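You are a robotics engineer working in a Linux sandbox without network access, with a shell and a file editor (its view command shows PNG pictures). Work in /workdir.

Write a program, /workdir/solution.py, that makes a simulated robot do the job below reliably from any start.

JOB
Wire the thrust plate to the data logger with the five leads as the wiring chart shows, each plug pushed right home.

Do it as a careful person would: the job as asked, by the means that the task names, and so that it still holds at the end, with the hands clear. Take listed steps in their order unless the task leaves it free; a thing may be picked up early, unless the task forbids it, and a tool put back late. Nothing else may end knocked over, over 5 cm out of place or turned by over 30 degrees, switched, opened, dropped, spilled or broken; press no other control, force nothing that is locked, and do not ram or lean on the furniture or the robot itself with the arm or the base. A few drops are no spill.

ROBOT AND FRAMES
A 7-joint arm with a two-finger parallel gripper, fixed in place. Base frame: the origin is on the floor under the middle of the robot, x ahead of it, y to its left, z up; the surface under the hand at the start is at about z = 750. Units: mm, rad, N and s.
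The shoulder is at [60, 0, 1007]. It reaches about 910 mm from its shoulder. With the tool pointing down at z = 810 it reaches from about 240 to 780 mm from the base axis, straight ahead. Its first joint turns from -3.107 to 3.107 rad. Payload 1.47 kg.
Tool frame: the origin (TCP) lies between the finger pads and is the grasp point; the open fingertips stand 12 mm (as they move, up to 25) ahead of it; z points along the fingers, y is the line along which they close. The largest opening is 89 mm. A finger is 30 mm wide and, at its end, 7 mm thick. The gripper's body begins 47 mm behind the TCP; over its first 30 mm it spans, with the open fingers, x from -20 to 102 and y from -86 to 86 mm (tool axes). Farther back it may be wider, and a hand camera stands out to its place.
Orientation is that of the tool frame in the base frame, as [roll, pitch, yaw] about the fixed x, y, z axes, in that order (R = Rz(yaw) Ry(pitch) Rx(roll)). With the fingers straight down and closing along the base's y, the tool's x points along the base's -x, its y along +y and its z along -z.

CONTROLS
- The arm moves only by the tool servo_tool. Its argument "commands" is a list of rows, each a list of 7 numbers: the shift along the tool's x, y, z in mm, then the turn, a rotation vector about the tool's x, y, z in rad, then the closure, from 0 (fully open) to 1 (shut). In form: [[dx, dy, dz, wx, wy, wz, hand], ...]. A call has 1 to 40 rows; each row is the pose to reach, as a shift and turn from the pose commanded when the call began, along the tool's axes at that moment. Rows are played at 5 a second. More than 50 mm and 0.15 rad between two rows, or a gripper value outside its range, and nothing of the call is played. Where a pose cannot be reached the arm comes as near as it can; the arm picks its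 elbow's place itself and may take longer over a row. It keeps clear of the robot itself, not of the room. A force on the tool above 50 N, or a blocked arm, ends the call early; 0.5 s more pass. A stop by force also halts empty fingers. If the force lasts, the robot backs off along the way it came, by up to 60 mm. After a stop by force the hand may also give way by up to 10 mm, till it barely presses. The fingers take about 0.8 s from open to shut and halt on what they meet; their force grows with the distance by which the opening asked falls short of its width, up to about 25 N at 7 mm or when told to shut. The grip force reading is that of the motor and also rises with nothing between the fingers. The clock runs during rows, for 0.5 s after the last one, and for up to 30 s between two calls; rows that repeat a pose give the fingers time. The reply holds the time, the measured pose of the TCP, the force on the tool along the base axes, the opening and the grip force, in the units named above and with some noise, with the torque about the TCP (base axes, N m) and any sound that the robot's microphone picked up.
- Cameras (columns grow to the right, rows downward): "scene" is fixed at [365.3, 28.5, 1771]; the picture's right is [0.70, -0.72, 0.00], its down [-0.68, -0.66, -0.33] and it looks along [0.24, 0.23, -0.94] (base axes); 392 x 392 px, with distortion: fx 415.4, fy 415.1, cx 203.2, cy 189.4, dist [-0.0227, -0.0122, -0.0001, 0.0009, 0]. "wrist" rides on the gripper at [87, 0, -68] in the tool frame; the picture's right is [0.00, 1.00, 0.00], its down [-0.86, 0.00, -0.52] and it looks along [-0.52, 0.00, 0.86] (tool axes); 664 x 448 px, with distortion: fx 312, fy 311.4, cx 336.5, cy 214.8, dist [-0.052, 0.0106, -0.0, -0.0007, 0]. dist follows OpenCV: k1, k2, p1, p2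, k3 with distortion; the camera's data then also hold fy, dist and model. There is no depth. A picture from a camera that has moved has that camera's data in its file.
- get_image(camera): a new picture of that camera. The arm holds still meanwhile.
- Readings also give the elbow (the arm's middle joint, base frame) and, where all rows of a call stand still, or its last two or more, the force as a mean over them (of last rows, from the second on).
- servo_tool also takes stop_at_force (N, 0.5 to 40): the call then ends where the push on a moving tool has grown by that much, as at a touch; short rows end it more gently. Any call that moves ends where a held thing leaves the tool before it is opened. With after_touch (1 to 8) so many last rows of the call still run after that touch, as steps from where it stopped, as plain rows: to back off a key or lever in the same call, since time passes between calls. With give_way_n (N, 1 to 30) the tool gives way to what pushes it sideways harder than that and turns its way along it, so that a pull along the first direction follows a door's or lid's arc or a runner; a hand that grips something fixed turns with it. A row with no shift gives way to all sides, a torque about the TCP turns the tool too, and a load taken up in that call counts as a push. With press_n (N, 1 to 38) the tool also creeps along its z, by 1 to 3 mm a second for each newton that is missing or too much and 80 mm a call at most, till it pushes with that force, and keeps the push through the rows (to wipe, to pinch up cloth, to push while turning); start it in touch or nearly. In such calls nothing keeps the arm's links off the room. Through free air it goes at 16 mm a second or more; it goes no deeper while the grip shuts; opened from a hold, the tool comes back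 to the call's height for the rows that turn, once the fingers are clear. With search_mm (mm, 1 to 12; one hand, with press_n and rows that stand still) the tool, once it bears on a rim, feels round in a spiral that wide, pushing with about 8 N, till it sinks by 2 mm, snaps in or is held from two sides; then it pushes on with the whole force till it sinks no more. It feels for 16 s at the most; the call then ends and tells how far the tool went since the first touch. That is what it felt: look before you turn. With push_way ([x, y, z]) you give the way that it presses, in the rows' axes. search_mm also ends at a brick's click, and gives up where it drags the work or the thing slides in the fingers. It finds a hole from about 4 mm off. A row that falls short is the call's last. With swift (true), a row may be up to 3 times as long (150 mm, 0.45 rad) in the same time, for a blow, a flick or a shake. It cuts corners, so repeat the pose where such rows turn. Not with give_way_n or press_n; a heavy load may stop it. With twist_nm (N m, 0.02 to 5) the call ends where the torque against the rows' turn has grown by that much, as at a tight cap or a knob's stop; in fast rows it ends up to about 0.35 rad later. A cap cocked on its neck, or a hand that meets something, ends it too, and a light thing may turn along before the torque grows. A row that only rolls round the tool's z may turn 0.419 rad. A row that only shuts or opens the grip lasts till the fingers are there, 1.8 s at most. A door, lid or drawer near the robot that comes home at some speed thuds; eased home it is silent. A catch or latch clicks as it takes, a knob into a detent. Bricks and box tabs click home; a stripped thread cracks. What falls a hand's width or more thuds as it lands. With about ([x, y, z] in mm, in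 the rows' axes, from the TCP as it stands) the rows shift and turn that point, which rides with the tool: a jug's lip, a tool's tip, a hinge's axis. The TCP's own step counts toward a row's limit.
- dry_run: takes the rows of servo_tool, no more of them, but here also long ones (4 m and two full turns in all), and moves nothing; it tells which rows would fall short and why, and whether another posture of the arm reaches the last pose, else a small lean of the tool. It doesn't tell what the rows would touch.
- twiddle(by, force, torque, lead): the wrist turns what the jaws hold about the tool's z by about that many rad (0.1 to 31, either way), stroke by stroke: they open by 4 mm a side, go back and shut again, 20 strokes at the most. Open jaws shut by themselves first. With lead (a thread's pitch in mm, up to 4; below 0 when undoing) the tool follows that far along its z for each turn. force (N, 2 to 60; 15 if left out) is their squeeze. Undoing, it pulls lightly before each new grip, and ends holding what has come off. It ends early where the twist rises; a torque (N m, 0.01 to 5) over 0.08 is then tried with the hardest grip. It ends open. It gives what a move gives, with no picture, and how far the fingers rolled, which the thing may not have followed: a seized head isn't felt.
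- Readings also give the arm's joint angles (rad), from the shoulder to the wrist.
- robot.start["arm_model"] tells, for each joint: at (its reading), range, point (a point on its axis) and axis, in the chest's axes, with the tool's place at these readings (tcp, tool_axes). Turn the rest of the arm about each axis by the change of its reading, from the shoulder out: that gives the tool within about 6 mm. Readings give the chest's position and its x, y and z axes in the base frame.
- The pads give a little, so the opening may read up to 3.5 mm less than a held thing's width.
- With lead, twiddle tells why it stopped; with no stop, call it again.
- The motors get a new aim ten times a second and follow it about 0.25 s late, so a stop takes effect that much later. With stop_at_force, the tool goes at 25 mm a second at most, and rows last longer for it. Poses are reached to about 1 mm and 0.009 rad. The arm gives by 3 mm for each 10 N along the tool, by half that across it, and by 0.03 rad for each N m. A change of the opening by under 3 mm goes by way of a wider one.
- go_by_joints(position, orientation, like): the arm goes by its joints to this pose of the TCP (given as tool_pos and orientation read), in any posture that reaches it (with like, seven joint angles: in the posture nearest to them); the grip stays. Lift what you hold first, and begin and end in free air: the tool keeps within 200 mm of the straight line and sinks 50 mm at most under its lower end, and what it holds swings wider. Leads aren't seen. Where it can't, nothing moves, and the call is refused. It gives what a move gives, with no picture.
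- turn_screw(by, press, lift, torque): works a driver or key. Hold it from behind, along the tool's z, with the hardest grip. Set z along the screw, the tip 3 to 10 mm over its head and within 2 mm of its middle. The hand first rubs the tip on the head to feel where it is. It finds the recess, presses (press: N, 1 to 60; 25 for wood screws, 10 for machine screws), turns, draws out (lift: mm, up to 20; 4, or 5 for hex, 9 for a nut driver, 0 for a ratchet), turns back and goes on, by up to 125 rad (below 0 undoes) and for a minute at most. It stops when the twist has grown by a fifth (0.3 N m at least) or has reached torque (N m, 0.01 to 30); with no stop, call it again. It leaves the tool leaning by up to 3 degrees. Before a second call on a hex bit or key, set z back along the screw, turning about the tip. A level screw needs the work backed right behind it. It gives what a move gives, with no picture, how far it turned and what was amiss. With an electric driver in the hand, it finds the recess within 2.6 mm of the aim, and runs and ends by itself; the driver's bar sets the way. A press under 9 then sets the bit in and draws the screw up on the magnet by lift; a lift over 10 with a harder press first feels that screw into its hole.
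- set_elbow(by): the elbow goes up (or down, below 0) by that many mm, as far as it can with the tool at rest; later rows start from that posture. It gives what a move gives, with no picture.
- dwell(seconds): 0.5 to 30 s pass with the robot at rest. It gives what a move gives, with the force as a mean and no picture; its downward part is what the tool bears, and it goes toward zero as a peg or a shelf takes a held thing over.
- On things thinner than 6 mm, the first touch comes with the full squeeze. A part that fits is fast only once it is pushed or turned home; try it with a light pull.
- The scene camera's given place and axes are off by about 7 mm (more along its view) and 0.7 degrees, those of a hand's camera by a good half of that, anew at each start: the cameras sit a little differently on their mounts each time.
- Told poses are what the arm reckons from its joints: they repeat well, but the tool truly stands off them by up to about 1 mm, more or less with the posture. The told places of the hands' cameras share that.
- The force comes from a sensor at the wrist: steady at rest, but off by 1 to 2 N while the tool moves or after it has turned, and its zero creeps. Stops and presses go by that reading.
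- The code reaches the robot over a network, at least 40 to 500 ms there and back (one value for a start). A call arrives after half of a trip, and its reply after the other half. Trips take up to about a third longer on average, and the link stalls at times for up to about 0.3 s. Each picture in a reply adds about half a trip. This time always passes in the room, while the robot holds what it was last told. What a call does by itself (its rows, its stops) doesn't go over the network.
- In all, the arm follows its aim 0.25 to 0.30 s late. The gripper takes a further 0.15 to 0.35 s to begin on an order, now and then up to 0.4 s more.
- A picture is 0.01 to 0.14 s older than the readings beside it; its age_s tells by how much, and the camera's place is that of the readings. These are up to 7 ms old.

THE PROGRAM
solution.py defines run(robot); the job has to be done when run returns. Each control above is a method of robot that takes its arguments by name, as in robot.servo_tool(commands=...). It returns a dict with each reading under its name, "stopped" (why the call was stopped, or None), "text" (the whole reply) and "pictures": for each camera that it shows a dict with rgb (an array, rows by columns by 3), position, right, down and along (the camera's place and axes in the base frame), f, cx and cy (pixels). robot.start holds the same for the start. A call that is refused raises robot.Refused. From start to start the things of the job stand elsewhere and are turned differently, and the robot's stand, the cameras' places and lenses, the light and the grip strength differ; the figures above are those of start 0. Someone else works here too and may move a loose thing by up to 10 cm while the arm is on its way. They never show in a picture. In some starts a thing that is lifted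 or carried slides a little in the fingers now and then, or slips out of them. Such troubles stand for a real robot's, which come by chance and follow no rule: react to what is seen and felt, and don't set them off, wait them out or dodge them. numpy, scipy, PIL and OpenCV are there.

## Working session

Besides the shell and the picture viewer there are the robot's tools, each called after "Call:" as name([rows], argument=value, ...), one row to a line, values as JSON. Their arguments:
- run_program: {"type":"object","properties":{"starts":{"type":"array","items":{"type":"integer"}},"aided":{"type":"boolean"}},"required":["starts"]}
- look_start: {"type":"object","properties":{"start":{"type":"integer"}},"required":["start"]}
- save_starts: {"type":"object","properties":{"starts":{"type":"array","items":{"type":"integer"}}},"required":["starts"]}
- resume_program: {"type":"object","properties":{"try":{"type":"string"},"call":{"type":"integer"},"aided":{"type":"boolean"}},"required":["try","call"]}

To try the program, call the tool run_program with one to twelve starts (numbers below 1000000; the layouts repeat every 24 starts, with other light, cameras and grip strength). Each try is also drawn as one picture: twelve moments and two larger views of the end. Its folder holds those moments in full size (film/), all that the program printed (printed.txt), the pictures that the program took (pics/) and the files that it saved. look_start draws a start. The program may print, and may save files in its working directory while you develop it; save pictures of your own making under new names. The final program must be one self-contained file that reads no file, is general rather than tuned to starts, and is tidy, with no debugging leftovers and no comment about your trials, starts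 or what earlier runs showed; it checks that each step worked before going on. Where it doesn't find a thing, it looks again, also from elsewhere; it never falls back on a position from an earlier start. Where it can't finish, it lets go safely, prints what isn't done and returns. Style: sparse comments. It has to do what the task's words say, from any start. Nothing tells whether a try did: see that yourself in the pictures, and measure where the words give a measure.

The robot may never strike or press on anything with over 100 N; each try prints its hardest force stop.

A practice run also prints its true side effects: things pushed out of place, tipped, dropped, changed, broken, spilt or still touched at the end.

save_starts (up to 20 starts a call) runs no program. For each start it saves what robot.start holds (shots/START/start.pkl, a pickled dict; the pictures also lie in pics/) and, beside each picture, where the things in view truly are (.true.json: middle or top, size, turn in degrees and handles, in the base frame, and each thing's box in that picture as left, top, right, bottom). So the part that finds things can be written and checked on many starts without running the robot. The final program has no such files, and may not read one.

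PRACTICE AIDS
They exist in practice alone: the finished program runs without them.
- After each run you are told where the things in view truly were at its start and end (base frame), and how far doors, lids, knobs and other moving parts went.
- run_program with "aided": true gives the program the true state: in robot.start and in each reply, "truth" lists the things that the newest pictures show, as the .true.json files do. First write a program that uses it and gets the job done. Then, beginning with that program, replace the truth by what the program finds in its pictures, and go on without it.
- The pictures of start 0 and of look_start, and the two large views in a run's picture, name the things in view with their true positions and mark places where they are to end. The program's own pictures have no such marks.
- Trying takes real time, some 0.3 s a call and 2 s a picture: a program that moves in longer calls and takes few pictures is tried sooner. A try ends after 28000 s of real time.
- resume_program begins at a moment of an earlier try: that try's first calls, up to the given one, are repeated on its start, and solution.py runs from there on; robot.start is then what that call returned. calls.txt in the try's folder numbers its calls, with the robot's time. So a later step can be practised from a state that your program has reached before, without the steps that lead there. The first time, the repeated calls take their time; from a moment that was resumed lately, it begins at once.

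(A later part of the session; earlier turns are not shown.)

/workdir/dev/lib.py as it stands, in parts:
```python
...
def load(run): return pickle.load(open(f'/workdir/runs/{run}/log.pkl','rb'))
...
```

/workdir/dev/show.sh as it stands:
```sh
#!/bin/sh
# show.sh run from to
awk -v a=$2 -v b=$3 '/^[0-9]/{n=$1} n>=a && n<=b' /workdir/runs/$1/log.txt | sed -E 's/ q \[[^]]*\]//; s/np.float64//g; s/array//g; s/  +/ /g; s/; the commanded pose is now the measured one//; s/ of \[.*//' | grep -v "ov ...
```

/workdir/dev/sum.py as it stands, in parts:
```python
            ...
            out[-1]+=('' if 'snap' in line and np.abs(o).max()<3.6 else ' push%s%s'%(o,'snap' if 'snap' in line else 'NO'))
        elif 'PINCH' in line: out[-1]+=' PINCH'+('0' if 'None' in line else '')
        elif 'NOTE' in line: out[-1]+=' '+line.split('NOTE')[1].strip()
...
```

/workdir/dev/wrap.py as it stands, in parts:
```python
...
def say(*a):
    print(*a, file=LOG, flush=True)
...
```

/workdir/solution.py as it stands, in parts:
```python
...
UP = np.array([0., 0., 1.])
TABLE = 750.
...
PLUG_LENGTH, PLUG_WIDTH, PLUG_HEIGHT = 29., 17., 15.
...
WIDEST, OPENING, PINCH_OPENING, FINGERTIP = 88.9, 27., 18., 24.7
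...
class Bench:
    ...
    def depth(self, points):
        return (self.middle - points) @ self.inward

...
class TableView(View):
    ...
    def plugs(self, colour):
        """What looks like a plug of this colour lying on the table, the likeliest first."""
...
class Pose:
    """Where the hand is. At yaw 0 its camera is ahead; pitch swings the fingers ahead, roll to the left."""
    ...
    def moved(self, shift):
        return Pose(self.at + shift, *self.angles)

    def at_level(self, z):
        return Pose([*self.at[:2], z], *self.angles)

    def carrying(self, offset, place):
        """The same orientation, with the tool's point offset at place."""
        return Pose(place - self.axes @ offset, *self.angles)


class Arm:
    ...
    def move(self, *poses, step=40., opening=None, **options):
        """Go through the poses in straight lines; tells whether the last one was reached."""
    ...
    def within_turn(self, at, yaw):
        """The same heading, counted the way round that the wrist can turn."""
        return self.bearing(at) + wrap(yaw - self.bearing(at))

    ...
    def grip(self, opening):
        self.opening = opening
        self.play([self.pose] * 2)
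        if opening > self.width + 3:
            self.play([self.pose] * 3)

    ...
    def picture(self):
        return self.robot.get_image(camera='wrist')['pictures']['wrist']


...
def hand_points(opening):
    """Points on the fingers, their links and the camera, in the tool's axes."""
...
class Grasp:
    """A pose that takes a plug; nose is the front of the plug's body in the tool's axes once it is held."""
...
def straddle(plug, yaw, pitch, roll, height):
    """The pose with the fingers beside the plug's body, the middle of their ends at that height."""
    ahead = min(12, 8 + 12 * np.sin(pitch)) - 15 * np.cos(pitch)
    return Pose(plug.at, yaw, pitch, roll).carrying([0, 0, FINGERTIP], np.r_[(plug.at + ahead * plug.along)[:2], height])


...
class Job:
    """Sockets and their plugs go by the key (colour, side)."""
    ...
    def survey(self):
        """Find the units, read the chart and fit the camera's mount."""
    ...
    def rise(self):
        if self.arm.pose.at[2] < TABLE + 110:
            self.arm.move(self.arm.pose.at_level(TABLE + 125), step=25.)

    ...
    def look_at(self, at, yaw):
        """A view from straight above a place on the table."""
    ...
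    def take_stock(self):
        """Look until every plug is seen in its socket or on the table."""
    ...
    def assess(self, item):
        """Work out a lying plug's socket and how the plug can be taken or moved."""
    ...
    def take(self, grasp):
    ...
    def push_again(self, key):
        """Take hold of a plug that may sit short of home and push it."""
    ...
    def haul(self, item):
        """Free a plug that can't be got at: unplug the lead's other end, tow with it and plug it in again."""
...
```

Call:
run_program(starts=[1,5], aided=true)

```text
start 1: the program ran to its end; ended at 284 s after 131 calls; force stops 0; side effects: none; picture: runs/015_start1/film.png
truly, at the start (base frame, mm): white lead middle [546.0, 305.0, 753.0]; white plug middle [499.0, 485.0, 758.0], turned -154.0 degrees; white plug middle [546.0, 114.0, 757.0], turned -2.0 degrees; red lead middle [512.0, 281.0, 753.0]; red plug middle [532.0, 575.0, 757.0], turned 172.0 degrees; red plug middle [511.0, -14.0, 757.0], turned -2.0 degrees; green lead middle [463.0, 304.0, 753.0]; green plug middle [473.0, 538.0, 757.0], turned 177.0 degrees; green plug middle [452.0, 70.0, 757.0], turned -3.0 degrees; blue lead middle [379.0, 228.0, 753.0]; blue plug middle [350.0, 518.0, 757.0], turned -170.0 degrees; blue plug middle [365.0, -65.0, 757.0], turned -6.0 degrees; yellow lead middle [409.0, 371.0, 753.0]; yellow plug middle [432.0, 603.0, 757.0], turned 174.0 degrees; yellow plug middle [434.0, 144.0, 757.0], turned 17.0 degrees; mug middle [640.0, -270.0, 972.0], turned -120.0 degrees
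truly, at the end (base frame, mm): white lead middle [546.0, 305.0, 753.0]; white plug middle [499.0, 485.0, 758.0], turned -154.0 degrees; white plug middle [546.0, 114.0, 757.0], turned -2.0 degrees; red lead middle [512.0, 281.0, 753.0]; red plug middle [532.0, 575.0, 757.0], turned 172.0 degrees; red plug middle [511.0, -14.0, 757.0], turned -2.0 degrees; green lead middle [462.0, 304.0, 753.0]; green plug middle [473.0, 538.0, 757.0], turned 177.0 degrees; green plug middle [446.0, 70.0, 757.0], turned -7.0 degrees; blue lead middle [377.0, 228.0, 753.0]; blue plug middle [341.0, 515.0, 757.0], turned -165.0 degrees; blue plug middle [356.0, -64.0, 757.0], turned -8.0 degrees; yellow lead middle [409.0, 371.0, 753.0]; yellow plug middle [432.0, 603.0, 757.0], turned 174.0 degrees; yellow plug middle [434.0, 144.0, 757.0], turned 18.0 degrees; scrap tray middle [622.0, 820.0, 764.0], turned -92.0 degrees
('blue', -1) 1.0 [(17.1, 0.95, 1), (17.1, 0.95, -1), (17.1, 0.96, -1), (17.1, 0.96, 1), (17.1, 0.96, 0)]
('green', -1) 1.4 [(17.1, 0.97, 1), (16.8, 0.98, -1), (17.1, 0.98, -1), (17.1, 0.98, 1), (16.8, 0.98, 0)]
('blue', 1) 0.7 [(17.1, 0.96, 1), (16.8, 0.97, -1), (16.8, 0.96, -1), (16.8, 0.96, 1), (16.8, 0.97, 0)]

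start 5: the program ran to its end; ended at 290 s after 131 calls; force stops 0; side effects: none; picture: runs/015_start5/film.png
truly, at the start (base frame, mm): white lead middle [478.0, 376.0, 753.0]; white plug middle [490.0, 569.0, 757.0], turned 177.0 degrees; white plug middle [467.0, 184.0, 757.0], turned -3.0 degrees; red lead middle [458.0, 349.0, 753.0]; red plug middle [467.0, 643.0, 757.0], turned 178.0 degrees; red plug middle [449.0, 55.0, 757.0], turned -2.0 degrees; green lead middle [415.0, 341.0, 753.0]; green plug middle [416.0, 575.0, 757.0], turned 180.0 degrees; green plug middle [415.0, 106.0, 757.0], turned 0.0 degrees; blue lead middle [341.0, 307.0, 753.0]; blue plug middle [370.0, 600.0, 757.0], turned 174.0 degrees; blue plug middle [312.0, 14.0, 757.0], turned -6.0 degrees; yellow lead middle [297.0, 329.0, 753.0]; yellow plug middle [297.0, 563.0, 757.0], turned 180.0 degrees; yellow plug middle [297.0, 94.0, 757.0], turned 0.0 degrees; mug middle [590.0, -220.0, 972.0], turned -120.0 degrees
truly, at the end (base frame, mm): white lead middle [478.0, 376.0, 753.0]; white plug middle [490.0, 569.0, 757.0], turned 177.0 degrees; white plug middle [467.0, 184.0, 757.0], turned -3.0 degrees; red lead middle [458.0, 349.0, 753.0]; red plug middle [467.0, 643.0, 757.0], turned 178.0 degrees; red plug middle [449.0, 55.0, 757.0], turned -2.0 degrees; green lead middle [415.0, 341.0, 753.0]; green plug middle [416.0, 575.0, 757.0], turned 178.0 degrees; green plug middle [416.0, 106.0, 757.0], turned 0.0 degrees; blue lead middle [341.0, 307.0, 753.0]; blue plug middle [370.0, 600.0, 757.0], turned 174.0 degrees; blue plug middle [315.0, 14.0, 757.0], turned -6.0 degrees; yellow lead middle [297.0, 329.0, 753.0]; yellow plug middle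 [297.0, 563.0, 757.0], turned 180.0 degrees; scrap tray middle [572.0, 870.0, 764.0], turned -92.0 degrees
('blue', -1) 1.0 [(16.8, 0.97, 1), (16.8, 0.96, -1), (16.8, 0.97, -1), (17.3, 0.97, 1), (16.8, 0.96, 0)]
('green', -1) 1.4 [(16.8, 0.99, 1), (17.3, 0.98, -1), (16.8, 0.98, -1), (17.3, 0.99, 1), (17.3, 0.99, 0)]
('green', 1) 0.7 [(17.3, 0.99, 1), (17.3, 0.98, -1), (17.3, 0.98, -1), (17.3, 0.97, 1), (17.3, 0.98, 0)]
```

```bash
cd /workdir && cat > dev/x_roll.py <<'E'

def _run(robot):
    job = Job(robot); job.survey(); job.take_stock(); arm = job.arm
    for item in job.loose: job.assess(item)
    items = sorted([i for i in job.loose if i.grasp and i.grasp.upright and i.plug.colour != 'white' and job.bench.depth(i.plug.at) > 100], key=lambda i: i.grasp.cost)[:3]
    for item, amount in zip(items, (1., 1.1, .9)):
        plug = item.plug; out = []
        for way in (1, 1, 0):
            view = job.look_at(plug.at, plug.yaw)
            plug = next((p for p in view.plugs(plug.colour) if np.linalg.norm(p.at - plug.at) < 45), None)
            if not plug: out.append('unseen'); break
            grasp = Grasp(straddle(plug, arm.within_turn(plug.at, plug.yaw), .04, 0, TABLE + 9.5), OPENING, plug)
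            job.take(grasp); w = arm.width; out.append((w, round(plug.score, 2), way))
            if way:
                roll = amount * np.sign(plug.across @ job.bench.inward)
                pose = Pose(plug.at, *grasp.pose.angles[:2], roll).carrying(grasp.nose, plug.at + plug.along * PLUG_LENGTH / 2)
                pose = pose.at_level(TABLE + 1.5 - (hand_points(22.) @ pose.axes[2]).min())
                arm.move(arm.pose.moved(25 * UP), pose.moved(25 * UP), step=15.)
                arm.move(pose, step=5., stop_at_force=3)
                arm.picture()
                arm.grip(22.)
                arm.picture()
                arm.move(arm.pose.moved(-25 * arm.pose.axes[:, 2] * [1, 1, 0] + 2 * UP), step=4.)
                arm.picture()
            else:
                arm.grip(OPENING)
            job.rise()
        print(item.key, amount, out)
E
cat src/*.py dev/wrap.py dev/x_roll.py > solution.py
```

```text
(no output)
```

Call:
run_program(starts=[5,7], aided=true)

```text
start 5: the program ran to its end; ended at 200 s after 106 calls; force stops 0; side effects: none; picture: runs/016_start5/film.png
truly, at the start (base frame, mm): white lead middle [478.0, 376.0, 753.0]; white plug middle [490.0, 569.0, 757.0], turned 177.0 degrees; white plug middle [467.0, 184.0, 757.0], turned -3.0 degrees; red lead middle [458.0, 349.0, 753.0]; red plug middle [467.0, 643.0, 757.0], turned 178.0 degrees; red plug middle [449.0, 55.0, 757.0], turned -2.0 degrees; green lead middle [415.0, 341.0, 753.0]; green plug middle [416.0, 575.0, 757.0], turned 180.0 degrees; green plug middle [415.0, 106.0, 757.0], turned 0.0 degrees; blue lead middle [341.0, 307.0, 753.0]; blue plug middle [370.0, 600.0, 757.0], turned 174.0 degrees; blue plug middle [312.0, 14.0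, 757.0], turned -6.0 degrees; yellow lead middle [297.0, 329.0, 753.0]; yellow plug middle [297.0, 563.0, 757.0], turned 180.0 degrees; yellow plug middle [297.0, 94.0, 757.0], turned 0.0 degrees; mug middle [590.0, -220.0, 972.0], turned -120.0 degrees
truly, at the end (base frame, mm): white lead middle [478.0, 376.0, 753.0]; white plug middle [490.0, 569.0, 757.0], turned 177.0 degrees; white plug middle [467.0, 184.0, 757.0], turned -3.0 degrees; red lead middle [458.0, 349.0, 753.0]; red plug middle [467.0, 643.0, 757.0], turned 178.0 degrees; red plug middle [449.0, 55.0, 757.0], turned -2.0 degrees; green lead middle [423.0, 337.0, 753.0]; green plug middle [417.0, 571.0, 757.0], turned -179.0 degrees; green plug middle [427.0, 102.0, 757.0], turned 2.0 degrees; blue lead middle [340.0, 303.0, 753.0]; blue plug middle [369.0, 596.0, 757.0], turned 174.0 degrees; blue plug middle [310.0, 10.0, 757.0], turned -4.0 degrees; yellow lead middle [296.0, 329.0, 753.0]; yellow plug middle [293.0, 563.0, 757.0], turned -179.0 degrees; yellow plug middle [297.0, 94.0, 757.0], turned 0.0 degrees; scrap tray middle [572.0, 870.0, 764.0], turned -92.0 degrees
('blue', -1) 1.0 [(16.8, 0.96, 1), (16.8, 0.97, 1), (17.3, 0.96, 0)]
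('green', -1) 1.1 [(16.8, 0.99, 1), (17.3, 0.98, 1), (17.3, 0.98, 0)]
('green', 1) 0.9 [(27.2, 0.99, 1), (26.9, 0.94, 1), (26.9, 0.95, 0)]

start 7: the program ran to its end; ended at 215 s after 113 calls; force stops 0; side effects: none; picture: runs/016_start7/film.png
truly, at the start (base frame, mm): white lead middle [590.0, 219.0, 753.0]; white plug middle [605.0, 411.0, 757.0], turned 175.0 degrees; white plug middle [582.0, 27.0, 757.0], turned 1.0 degrees; red lead middle [560.0, 249.0, 753.0]; red plug middle [551.0, 544.0, 757.0], turned -178.0 degrees; red plug middle [571.0, -45.0, 757.0], turned 3.0 degrees; green lead middle [517.0, 173.0, 753.0]; green plug middle [520.0, 408.0, 757.0], turned 176.0 degrees; green plug middle [524.0, -61.0, 757.0], turned 2.0 degrees; blue lead middle [490.0, 230.0, 753.0]; blue plug middle [504.0, 525.0, 757.0], turned 177.0 degrees; blue plug middle [476.0, -64.0, 757.0], turned -3.0 degrees; yellow lead middle [438.0, 212.0, 753.0]; yellow plug middle [437.0, 446.0, 757.0], turned -180.0 degrees; yellow plug middle [438.0, -23.0, 757.0], turned 0.0 degrees; mug middle [690.0, -320.0, 972.0], turned -120.0 degrees
truly, at the end (base frame, mm): white lead middle [590.0, 219.0, 753.0]; white plug middle [605.0, 411.0, 757.0], turned 175.0 degrees; white plug middle [582.0, 27.0, 757.0], turned 1.0 degrees; red lead middle [560.0, 249.0, 753.0]; red plug middle [551.0, 544.0, 757.0], turned -178.0 degrees; red plug middle [571.0, -45.0, 757.0], turned 3.0 degrees; green lead middle [524.0, 176.0, 753.0]; green plug middle [520.0, 410.0, 757.0], turned 176.0 degrees; green plug middle [532.0, -59.0, 757.0], turned 0.0 degrees; blue lead middle [488.0, 233.0, 757.0]; blue plug middle [517.0, 525.0, 759.0], turned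 174.0 degrees; blue plug middle [456.0, -60.0, 757.0], turned -5.0 degrees; yellow lead middle [443.0, 215.0, 753.0]; yellow plug middle [441.0, 448.0, 757.0], turned -176.0 degrees; yellow plug middle [439.0, -19.0, 757.0], turned 1.0 degrees; mug middle [690.0, -320.0, 972.0], turned -120.0 degrees
('yellow', 1) 1.0 [(16.7, 0.97, 1), (16.7, 0.96, 1), (16.7, 0.97, 0)]
('blue', 1) 1.1 [(16.7, 0.97, 1), (17.3, 0.97, 1), (17.3, 0.97, 0)]
('green', -1) 0.9 [(16.7, 0.98, 1), (17.3, 0.99, 1), (17.3, 0.99, 0)]
```

```bash
cd /workdir && dev/show.sh 016_start7 12 48 200; python3 - <<'E'
import pickle
log=pickle.load(open('runs/016_start7/log.pkl','rb'))
print([l['tag'] for l in log])
E
```

```text
12 overlook>jump t 28.7 [ 457.9 254.4 1095.8] [-0.2 20.2 -0.2] F [-0.5 0. 1. ] w 27.3 
13 take_stock>overlook PIC 5
15 look_at PIC 6
16 descend>move t 38.2 [436.5 436.3 869.9] [89.8 2. -0. ] F [-0.1 0.2 0.2] w 27.3 
17 descend>move t 42.7 [436.5 437.2 783.9] [89.7 2.5 0.1] F [-0.7 -0.1 0.5] w 27.3 
18 take>grip t 44.4 [436.6 437.3 784.3] [89.7 2.5 0.1] F [-0.4 -0.2 0.5] w 16.7 
19 move t 47.7 [414.6 437.1 807.3] [ 90. 2.6 -57.5] F [-0.3 -0.2 -0.4] w 16.7 
20 move t 49.8 [414.5 437.4 782.3] [ 89.6 2.4 -57.4] F [-0.3 0.2 0. ] w 16.7 
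21 PIC 7
22 grip t 51.5 [414.5 437.6 781.4] [ 89.6 2.4 -57.4] F [-0.1 0. 0.1] w 21.9 
23 PIC 8
24 move t 53.8 [393.3 436.6 783.4] [ 89.5 2.6 -57.4] F [ 0. 0. -0.1] w 21.9 
25 PIC 9
26 rise>move t 55.7 [393.3 436.5 875.7] [ 89.5 2.6 -57.4] F [-0.3 -0.2 0. ] w 21.9 
28 look_at PIC 10
29 descend>move t 60.6 [441.2 438. 869.6] [92.4 2.1 -0.2] F [0.1 0. 0.4] w 26.7 
30 descend>move t 65.1 [440.8 437.9 784.3] [91.9 2.5 0.1] F [0.1 0.2 0. ] w 26.7 
31 take>grip t 66.8 [440.8 437.9 784.3] [91.9 2.5 0.1] F [0.1 0.2 0. ] w 16.7 
32 move t 70.0 [419.2 437.5 807.4] [ 92.5 2. -57.3] F [-0.1 0.3 -0.1] w 16.7 
33 move t 72.1 [417.9 437.2 781.2] [ 92.5 2. -57.2] F [ 0.1 0.2 -0.3] w 16.7 
34 PIC 11
35 grip t 73.8 [417.8 437.3 781.3] [ 92.5 2. -57.2] F [ 0. 0.1 -0.2] w 21.9 
36 PIC 12
37 move t 76.2 [396.9 435.8 784.1] [ 92.5 2. -57.2] F [ 0.1 0.1 -0.5] w 21.9 
38 PIC 13
39 rise>move t 78.8 [396.5 435.1 874.4] [ 92.5 2. -57.2] F [ 0.1 0. -0.6] w 21.9 
41 look_at PIC 14
42 descend>move t 83.6 [442.1 439.4 869.4] [94.7 2.2 -0. ] F [ 0.4 0.1 -0.2] w 26.7 
43 descend>move t 88.1 [442.1 438.9 784.4] [94.2 2.2 0.1] F [-0.4 0.5 -0.1] w 26.7 
44 take>grip t 89.8 [442.1 438.9 784.6] [94.2 2.2 0.1] F [-0.1 0.2 0.5] w 16.7 
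45 grip t 91.1 [442.1 438.9 784.6] [94.2 2.2 0.1] F [ 0.1 0.3 -0.2] w 26.7 
46 rise>move t 92.8 [442.4 438.4 875.2] [94.2 2.2 0.2] F [-0.4 -0.3 -0.5] w 26.7 
48 look_at PIC 15
['2 survey', '4 survey', '6 survey', '8 survey', '10 survey', '13 overlook', '15 look_at', '21 ', '23 ', '25 ', '28 look_at', '34 ', '36 ', '38 ', '41 look_at', '48 look_at', '54 ', '56 ', '58 ', '61 look_at', '67 ', '69 ', '71 ', '74 look_at', '82 look_at', '88 ', '90 ', '92 ', '95 look_at', '101 ', '103 ', '105 ', '108 look_at']
```

```bash
cd /workdir && python3 - <<'E'
import pickle,numpy as np,cv2
log=pickle.load(open('runs/016_start7/log.pkl','rb'))
ims=[np.asarray(log[i]['pictures']['wrist']['rgb'])[150:448,186:486] for i in (7,8,9,16,17,18)]
ims=[cv2.resize(i,None,fx=1.4,fy=1.4,interpolation=cv2.INTER_CUBIC) for i in ims]
cv2.imwrite('view/out.png',np.vstack([np.hstack(ims[:3]),np.hstack(ims[3:])])[...,::-1])
E
```

```text
(no output)
```

View /workdir/view/out.png

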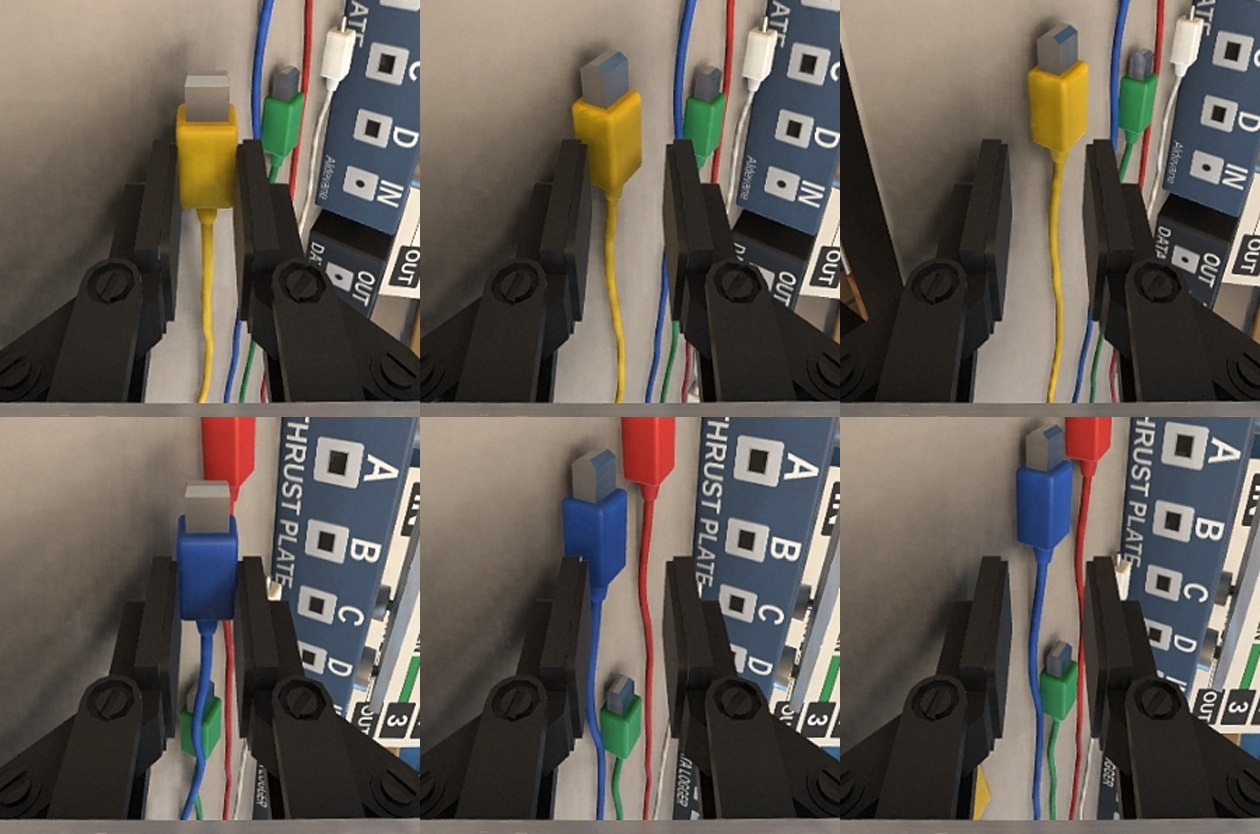

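```bash
cd /workdir && cat > dev/x_force.py <<'E'

_next = Job.next_step
def forced(self):
    self.x = getattr(self, 'x', set())
    if len(self.fast) >= 3 and 'again' not in self.x:
        self.x.add('again'); key = sorted(self.fast)[0]
        say('  CHOOSE', key, 'forced again'); self.push_again(key); return True
    if len(self.fast) >= 4 and 'haul' not in self.x:
        for item in self.loose: self.assess(item)
        for item in self.loose:
            if (item.key[0], -item.key[1]) in self.gaps:
                self.x.add('haul'); say('  CHOOSE', item.key, 'forced haul', item.plug.at, self.spans); self.haul(item); return True
    if len(self.fast) >= 10 and 'again2' not in self.x:
        self.x.add('again2')
    return _next(self)
Job.next_step = forced
E
cat src/*.py dev/wrap.py dev/x_force.py > solution.py; sed -i "s/        elif 'PINCH' in line/        elif 'forced' in line: pass\n&/" dev/sum.py
```

```text
(no output)
```

Call:
run_program(starts=[210,217,221,223,228,229], aided=true)

```text
start 210: the program ran to its end; ended at 513 s after 240 calls; force stops 0; side effects: none; picture: runs/017_start210/film.png
truly, at the start (base frame, mm): white lead middle [537.0, 318.0, 753.0]; white plug middle [529.0, 511.0, 757.0], turned -178.0 degrees; white plug middle [546.0, 126.0, 757.0], turned 2.0 degrees; red lead middle [502.0, 307.0, 753.0]; red plug middle [499.0, 602.0, 757.0], turned -179.0 degrees; red plug middle [506.0, 13.0, 757.0], turned 1.0 degrees; green lead middle [469.0, 291.0, 753.0]; green plug middle [474.0, 525.0, 757.0], turned 179.0 degrees; green plug middle [464.0, 56.0, 757.0], turned -1.0 degrees; blue lead middle [415.0, 306.0, 753.0]; blue plug middle [421.0, 600.0, 757.0], turned 179.0 degrees; blue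 plug middle [410.0, 11.0, 757.0], turned -1.0 degrees; yellow lead middle [377.0, 290.0, 753.0]; yellow plug middle [378.0, 525.0, 757.0], turned 180.0 degrees; yellow plug middle [376.0, 56.0, 757.0], turned 0.0 degrees; mug middle [640.0, -220.0, 972.0], turned -120.0 degrees
truly, at the end (base frame, mm): white lead middle [465.0, 333.0, 768.0]; white plug middle [566.0, 396.0, 785.0], turned 89.0 degrees; white plug middle [567.0, 284.0, 784.0], turned 90.0 degrees; red lead middle [462.0, 387.0, 763.0]; red plug middle [569.0, 604.0, 784.0], turned 91.0 degrees; red plug middle [568.0, 180.0, 784.0], turned 90.0 degrees; green lead middle [477.0, 285.0, 766.0]; green plug middle [568.0, 448.0, 785.0], turned 90.0 degrees; green plug middle [568.0, 128.0, 785.0], turned 90.0 degrees; blue lead middle [460.0, 288.0, 764.0]; blue plug middle [568.0, 500.0, 785.0], turned 90.0 degrees; blue plug middle [568.0, 76.0, 785.0], turned 89.0 degrees; yellow lead middle [476.0, 389.0, 770.0]; yellow plug middle [568.0, 552.0, 785.0], turned 89.0 degrees; yellow plug middle [568.0, 232.0, 785.0], turned 90.0 degrees

start 217: the program ran to its end; ended at 782 s after 308 calls; force stops 0; side effects: none; picture: runs/017_start217/film.png
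truly, at the start (base frame, mm): white lead middle [546.0, 305.0, 753.0]; white plug middle [499.0, 485.0, 758.0], turned -154.0 degrees; white plug middle [546.0, 114.0, 757.0], turned -2.0 degrees; red lead middle [512.0, 281.0, 753.0]; red plug middle [532.0, 575.0, 757.0], turned 172.0 degrees; red plug middle [511.0, -14.0, 757.0], turned -2.0 degrees; green lead middle [463.0, 304.0, 753.0]; green plug middle [473.0, 538.0, 757.0], turned 177.0 degrees; green plug middle [452.0, 70.0, 757.0], turned -3.0 degrees; blue lead middle [379.0, 228.0, 753.0]; blue plug middle [350.0, 518.0, 757.0], turned -170.0 degrees; blue plug middle [365.0, -65.0, 757.0], turned -6.0 degrees; yellow lead middle [409.0, 371.0, 753.0]; yellow plug middle [432.0, 603.0, 757.0], turned 174.0 degrees; yellow plug middle [434.0, 144.0, 757.0], turned 17.0 degrees
truly, at the end (base frame, mm): white lead middle [466.0, 283.0, 766.0]; white plug middle [566.0, 346.0, 784.0], turned 90.0 degrees; white plug middle [567.0, 234.0, 784.0], turned 90.0 degrees; red lead middle [462.0, 343.0, 762.0]; red plug middle [568.0, 554.0, 785.0], turned 90.0 degrees; red plug middle [568.0, 130.0, 784.0], turned 90.0 degrees; green lead middle [479.0, 231.0, 771.0]; green plug middle [568.0, 397.0, 784.0], turned 92.0 degrees; green plug middle [568.0, 78.0, 785.0], turned 88.0 degrees; blue lead middle [461.0, 232.0, 767.0]; blue plug middle [568.0, 450.0, 784.0], turned 91.0 degrees; blue plug middle [568.0, 26.0, 785.0], turned 90.0 degrees; yellow lead middle [475.0, 339.0, 772.0]; yellow plug middle [568.0, 502.0, 784.0], turned 91.0 degrees; yellow plug middle [569.0, 182.0, 784.0], turned 90.0 degrees

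start 221: the program ran to its end; ended at 529 s after 220 calls; force stops 0; side effects: none; picture: runs/017_start221/film.png
truly, at the start (base frame, mm): white lead middle [478.0, 376.0, 753.0]; white plug middle [490.0, 569.0, 757.0], turned 177.0 degrees; white plug middle [467.0, 184.0, 757.0], turned -3.0 degrees; red lead middle [458.0, 349.0, 753.0]; red plug middle [467.0, 643.0, 757.0], turned 178.0 degrees; red plug middle [449.0, 55.0, 757.0], turned -2.0 degrees; green lead middle [415.0, 341.0, 753.0]; green plug middle [416.0, 575.0, 757.0], turned 180.0 degrees; green plug middle [415.0, 106.0, 757.0], turned 0.0 degrees; blue lead middle [341.0, 307.0, 753.0]; blue plug middle [370.0, 600.0, 757.0], turned 174.0 degrees; blue plug middle [312.0, 14.0, 757.0], turned -6.0 degrees; yellow lead middle [297.0, 329.0, 753.0]; yellow plug middle [297.0, 563.0, 757.0], turned 180.0 degrees; yellow plug middle [297.0, 94.0, 757.0], turned 0.0 degrees
truly, at the end (base frame, mm): white lead middle [418.0, 328.0, 766.0]; white plug middle [517.0, 396.0, 784.0], turned 90.0 degrees; white plug middle [517.0, 284.0, 784.0], turned 90.0 degrees; red lead middle [423.0, 378.0, 763.0]; red plug middle [518.0, 604.0, 785.0], turned 90.0 degrees; red plug middle [518.0, 180.0, 784.0], turned 90.0 degrees; green lead middle [427.0, 291.0, 764.0]; green plug middle [518.0, 448.0, 785.0], turned 90.0 degrees; green plug middle [518.0, 128.0, 784.0], turned 90.0 degrees; blue lead middle [408.0, 290.0, 763.0]; blue plug middle [519.0, 500.0, 784.0], turned 91.0 degrees; blue plug middle [519.0, 76.0, 784.0], turned 90.0 degrees; yellow lead middle [425.0, 389.0, 772.0]; yellow plug middle [518.0, 552.0, 785.0], turned 90.0 degrees; yellow plug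 middle [518.0, 232.0, 785.0], turned 90.0 degrees

start 223: the program ran to its end; ended at 751 s after 306 calls; force stops 0; side effects: none; picture: runs/017_start223/film.png
truly, at the start (base frame, mm): white lead middle [590.0, 219.0, 753.0]; white plug middle [605.0, 411.0, 757.0], turned 175.0 degrees; white plug middle [582.0, 27.0, 757.0], turned 1.0 degrees; red lead middle [560.0, 249.0, 753.0]; red plug middle [551.0, 544.0, 757.0], turned -178.0 degrees; red plug middle [571.0, -45.0, 757.0], turned 3.0 degrees; green lead middle [517.0, 173.0, 753.0]; green plug middle [520.0, 408.0, 757.0], turned 176.0 degrees; green plug middle [524.0, -61.0, 757.0], turned 2.0 degrees; blue lead middle [490.0, 230.0, 753.0]; blue plug middle [504.0, 525.0, 757.0], turned 177.0 degrees; blue plug middle [476.0, -64.0, 757.0], turned -3.0 degrees; yellow lead middle [438.0, 212.0, 753.0]; yellow plug middle [437.0, 446.0, 757.0], turned -180.0 degrees; yellow plug middle [438.0, -23.0, 757.0], turned 0.0 degrees
truly, at the end (base frame, mm): white lead middle [515.0, 235.0, 768.0]; white plug middle [617.0, 296.0, 784.0], turned 90.0 degrees; white plug middle [617.0, 184.0, 784.0], turned 90.0 degrees; red lead middle [514.0, 285.0, 763.0]; red plug middle [618.0, 503.0, 784.0], turned 91.0 degrees; red plug middle [618.0, 80.0, 784.0], turned 89.0 degrees; green lead middle [525.0, 184.0, 769.0]; green plug middle [618.0, 348.0, 784.0], turned 91.0 degrees; green plug middle [618.0, 28.0, 785.0], turned 90.0 degrees; blue lead middle [513.0, 193.0, 763.0]; blue plug middle [618.0, 400.0, 785.0], turned 90.0 degrees; blue plug middle [618.0, -24.0, 785.0], turned 89.0 degrees; yellow lead middle [525.0, 288.0, 774.0]; yellow plug middle [618.0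, 452.0, 785.0], turned 90.0 degrees; yellow plug middle [618.0, 132.0, 785.0], turned 90.0 degrees

start 228: the program ran to its end; ended at 601 s after 237 calls; force stops 0; side effects: none; picture: runs/017_start228/film.png
truly, at the start (base frame, mm): white lead middle [530.0, 271.0, 754.0]; white plug middle [515.0, 464.0, 757.0], turned -180.0 degrees; white plug middle [540.0, 78.0, 757.0], turned -1.0 degrees; red lead middle [523.0, 264.0, 753.0]; red plug middle [549.0, 557.0, 757.0], turned 175.0 degrees; red plug middle [496.0, -30.0, 757.0], turned -5.0 degrees; green lead middle [472.0, 293.0, 753.0]; green plug middle [471.0, 528.0, 757.0], turned 179.0 degrees; green plug middle [474.0, 59.0, 757.0], turned 0.0 degrees; blue lead middle [443.0, 322.0, 753.0]; blue plug middle [448.0, 617.0, 757.0], turned 179.0 degrees; blue plug middle [439.0, 28.0, 757.0], turned -1.0 degrees; yellow lead middle [372.0, 279.0, 753.0]; yellow plug middle [394.0, 512.0, 757.0], turned 175.0 degrees; yellow plug middle [350.0, 45.0, 757.0], turned -5.0 degrees
truly, at the end (base frame, mm): white lead middle [468.0, 276.0, 766.0]; white plug middle [567.0, 346.0, 784.0], turned 90.0 degrees; white plug middle [566.0, 234.0, 785.0], turned 90.0 degrees; red lead middle [472.0, 330.0, 763.0]; red plug middle [568.0, 554.0, 785.0], turned 90.0 degrees; red plug middle [568.0, 130.0, 785.0], turned 90.0 degrees; green lead middle [476.0, 240.0, 765.0]; green plug middle [568.0, 398.0, 784.0], turned 90.0 degrees; green plug middle [569.0, 78.0, 784.0], turned 90.0 degrees; blue lead middle [458.0, 240.0, 763.0]; blue plug middle [569.0, 450.0, 784.0], turned 90.0 degrees; blue plug middle [568.0, 26.0, 785.0], turned 90.0 degrees; yellow lead middle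 [476.0, 339.0, 771.0]; yellow plug middle [569.0, 502.0, 784.0], turned 90.0 degrees; yellow plug middle [568.0, 182.0, 785.0], turned 90.0 degrees

start 229: the program ran to its end; ended at 542 s after 222 calls; force stops 0; side effects: none; picture: runs/017_start229/film.png
truly, at the start (base frame, mm): white lead middle [540.0, 303.0, 753.0]; white plug middle [545.0, 496.0, 757.0], turned 178.0 degrees; white plug middle [534.0, 111.0, 757.0], turned -2.0 degrees; red lead middle [511.0, 322.0, 753.0]; red plug middle [518.0, 616.0, 757.0], turned 178.0 degrees; red plug middle [519.0, 28.0, 760.0], turned 3.0 degrees; green lead middle [465.0, 200.0, 754.0]; green plug middle [477.0, 433.0, 757.0], turned 177.0 degrees; green plug middle [456.0, -33.0, 757.0], turned -3.0 degrees; blue lead middle [465.0, 220.0, 753.0]; blue plug middle [435.0, 507.0, 757.0], turned 168.0 degrees; blue plug middle [516.0, -68.0, 757.0], turned 0.0 degrees; yellow lead middle [381.0, 313.0, 753.0]; yellow plug middle [377.0, 547.0, 757.0], turned -179.0 degrees; yellow plug middle [386.0, 78.0, 757.0], turned 1.0 degrees
truly, at the end (base frame, mm): white lead middle [466.0, 282.0, 768.0]; white plug middle [567.0, 346.0, 784.0], turned 90.0 degrees; white plug middle [566.0, 234.0, 785.0], turned 90.0 degrees; red lead middle [468.0, 335.0, 762.0]; red plug middle [568.0, 554.0, 785.0], turned 90.0 degrees; red plug middle [568.0, 130.0, 784.0], turned 90.0 degrees; green lead middle [476.0, 234.0, 769.0]; green plug middle [568.0, 398.0, 785.0], turned 90.0 degrees; green plug middle [568.0, 78.0, 785.0], turned 90.0 degrees; blue lead middle [463.0, 231.0, 763.0]; blue plug middle [568.0, 450.0, 785.0], turned 90.0 degrees; blue plug middle [568.0, 26.0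, 785.0], turned 90.0 degrees; yellow lead middle [475.0, 338.0, 773.0]; yellow plug middle [568.0, 502.0, 785.0], turned 90.0 degrees; yellow plug middle [568.0, 182.0, 785.0], turned 90.0 degrees
```

```bash
cd /workdir && python3 dev/sum.py 017
```

```text
017_start210 513s w-@13 PUTDOWN | w-@26 | w+@41 | r-@57 | r-@72 push[ 1.8 -0.6  2.3]NO UNPLUG pop UNPLUG | r+@87 PUTDOWN | r+@100 push[ 4.7 -0.9  0.6]snap | g+@116 | g-@132 UNPLUG pop UNPLUG TOW | g-@148 | b+@163 | b-@182 | y-@201 | y+@220 push[ 4.1 -0.4  1.7]snap
017_start217 781s w+@13 | w-@29 PUTDOWN | w-@42 | r+@57 PUTDOWN | r+@70 PUTDOWN | g+@83 | g+@99 push[ 1.6 -0.2  2.1]NO UNPLUG pop UNPLUG | g-@114 | r+@129 | r-@145 UNPLUG pop UNPLUG TOW | y+@165 | y-@185 | r-@204 PINCH | [208 descend>move STOP the force on the tool change] | r-@212 PINCH | [216 descend>move STOP the force on the tool change] | r-@223 PINCH | [227 descend>move STOP the force on the tool change] | b+@234 | r-@250 PINCH | [254 descend>move STOP the force on the tool change] | b-@261 | r-@276 UNPLUG pop UNPLUG TOW | r-@292
017_start221 528s w-@13 | w+@28 PUTDOWN | w+@41 | r-@56 | r-@71 push[1.1 0.6 1.2]NO UNPLUG pop UNPLUG | g-@86 PUTDOWN | g-@97 | r+@112 UNPLUG pop UNPLUG TOW | g+@128 | r+@143 | b+@159 | b-@175 | y-@190 | y+@205
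017_start223 750s w+@13 PUTDOWN | w+@27 | g+@43 | r-@59 w0.0 | r-@68 | [72 descend>move STOP the force on the tool change] w0.0 | r+@77 TOW | g+@95 push[ 0.1 -0.8 -0.3]NO UNPLUG pop UNPLUG | w-@110 PUTDOWN | w-@123 push[-5.4 -0.3  2.8]NO | [136 insert>wedged STOP the force on the tool change] push[-4.9 -0.1  3.3]NO | r-@149 UNPLUG pop UNPLUG TOW | r-@173 | g-@198 | b+@221 | b-@244 | y-@267 | y+@291
017_start228 600s w+@13 | w-@29 PUTDOWN | w-@42 | r+@57 PUTDOWN | r+@70 PUTDOWN | r-@84 | r-@99 push[ 0.3 -0.7 -0.2]NO UNPLUG pop UNPLUG | g+@114 | r+@129 UNPLUG pop UNPLUG TOW | r+@145 | g-@161 | b+@176 | b-@191 | y+@206 | y-@222
017_start229 541s w+@13 PUTDOWN | w+@26 | w-@42 PUTDOWN | w-@55 | r-@70 | r-@85 push[ 0.3  0.4 -1. ]NO UNPLUG pop UNPLUG | r+@100 | b-@115 | b+@130 UNPLUG pop UNPLUG TOW | g+@146 | g-@161 | b+@176 | y-@192 | y+@207
```

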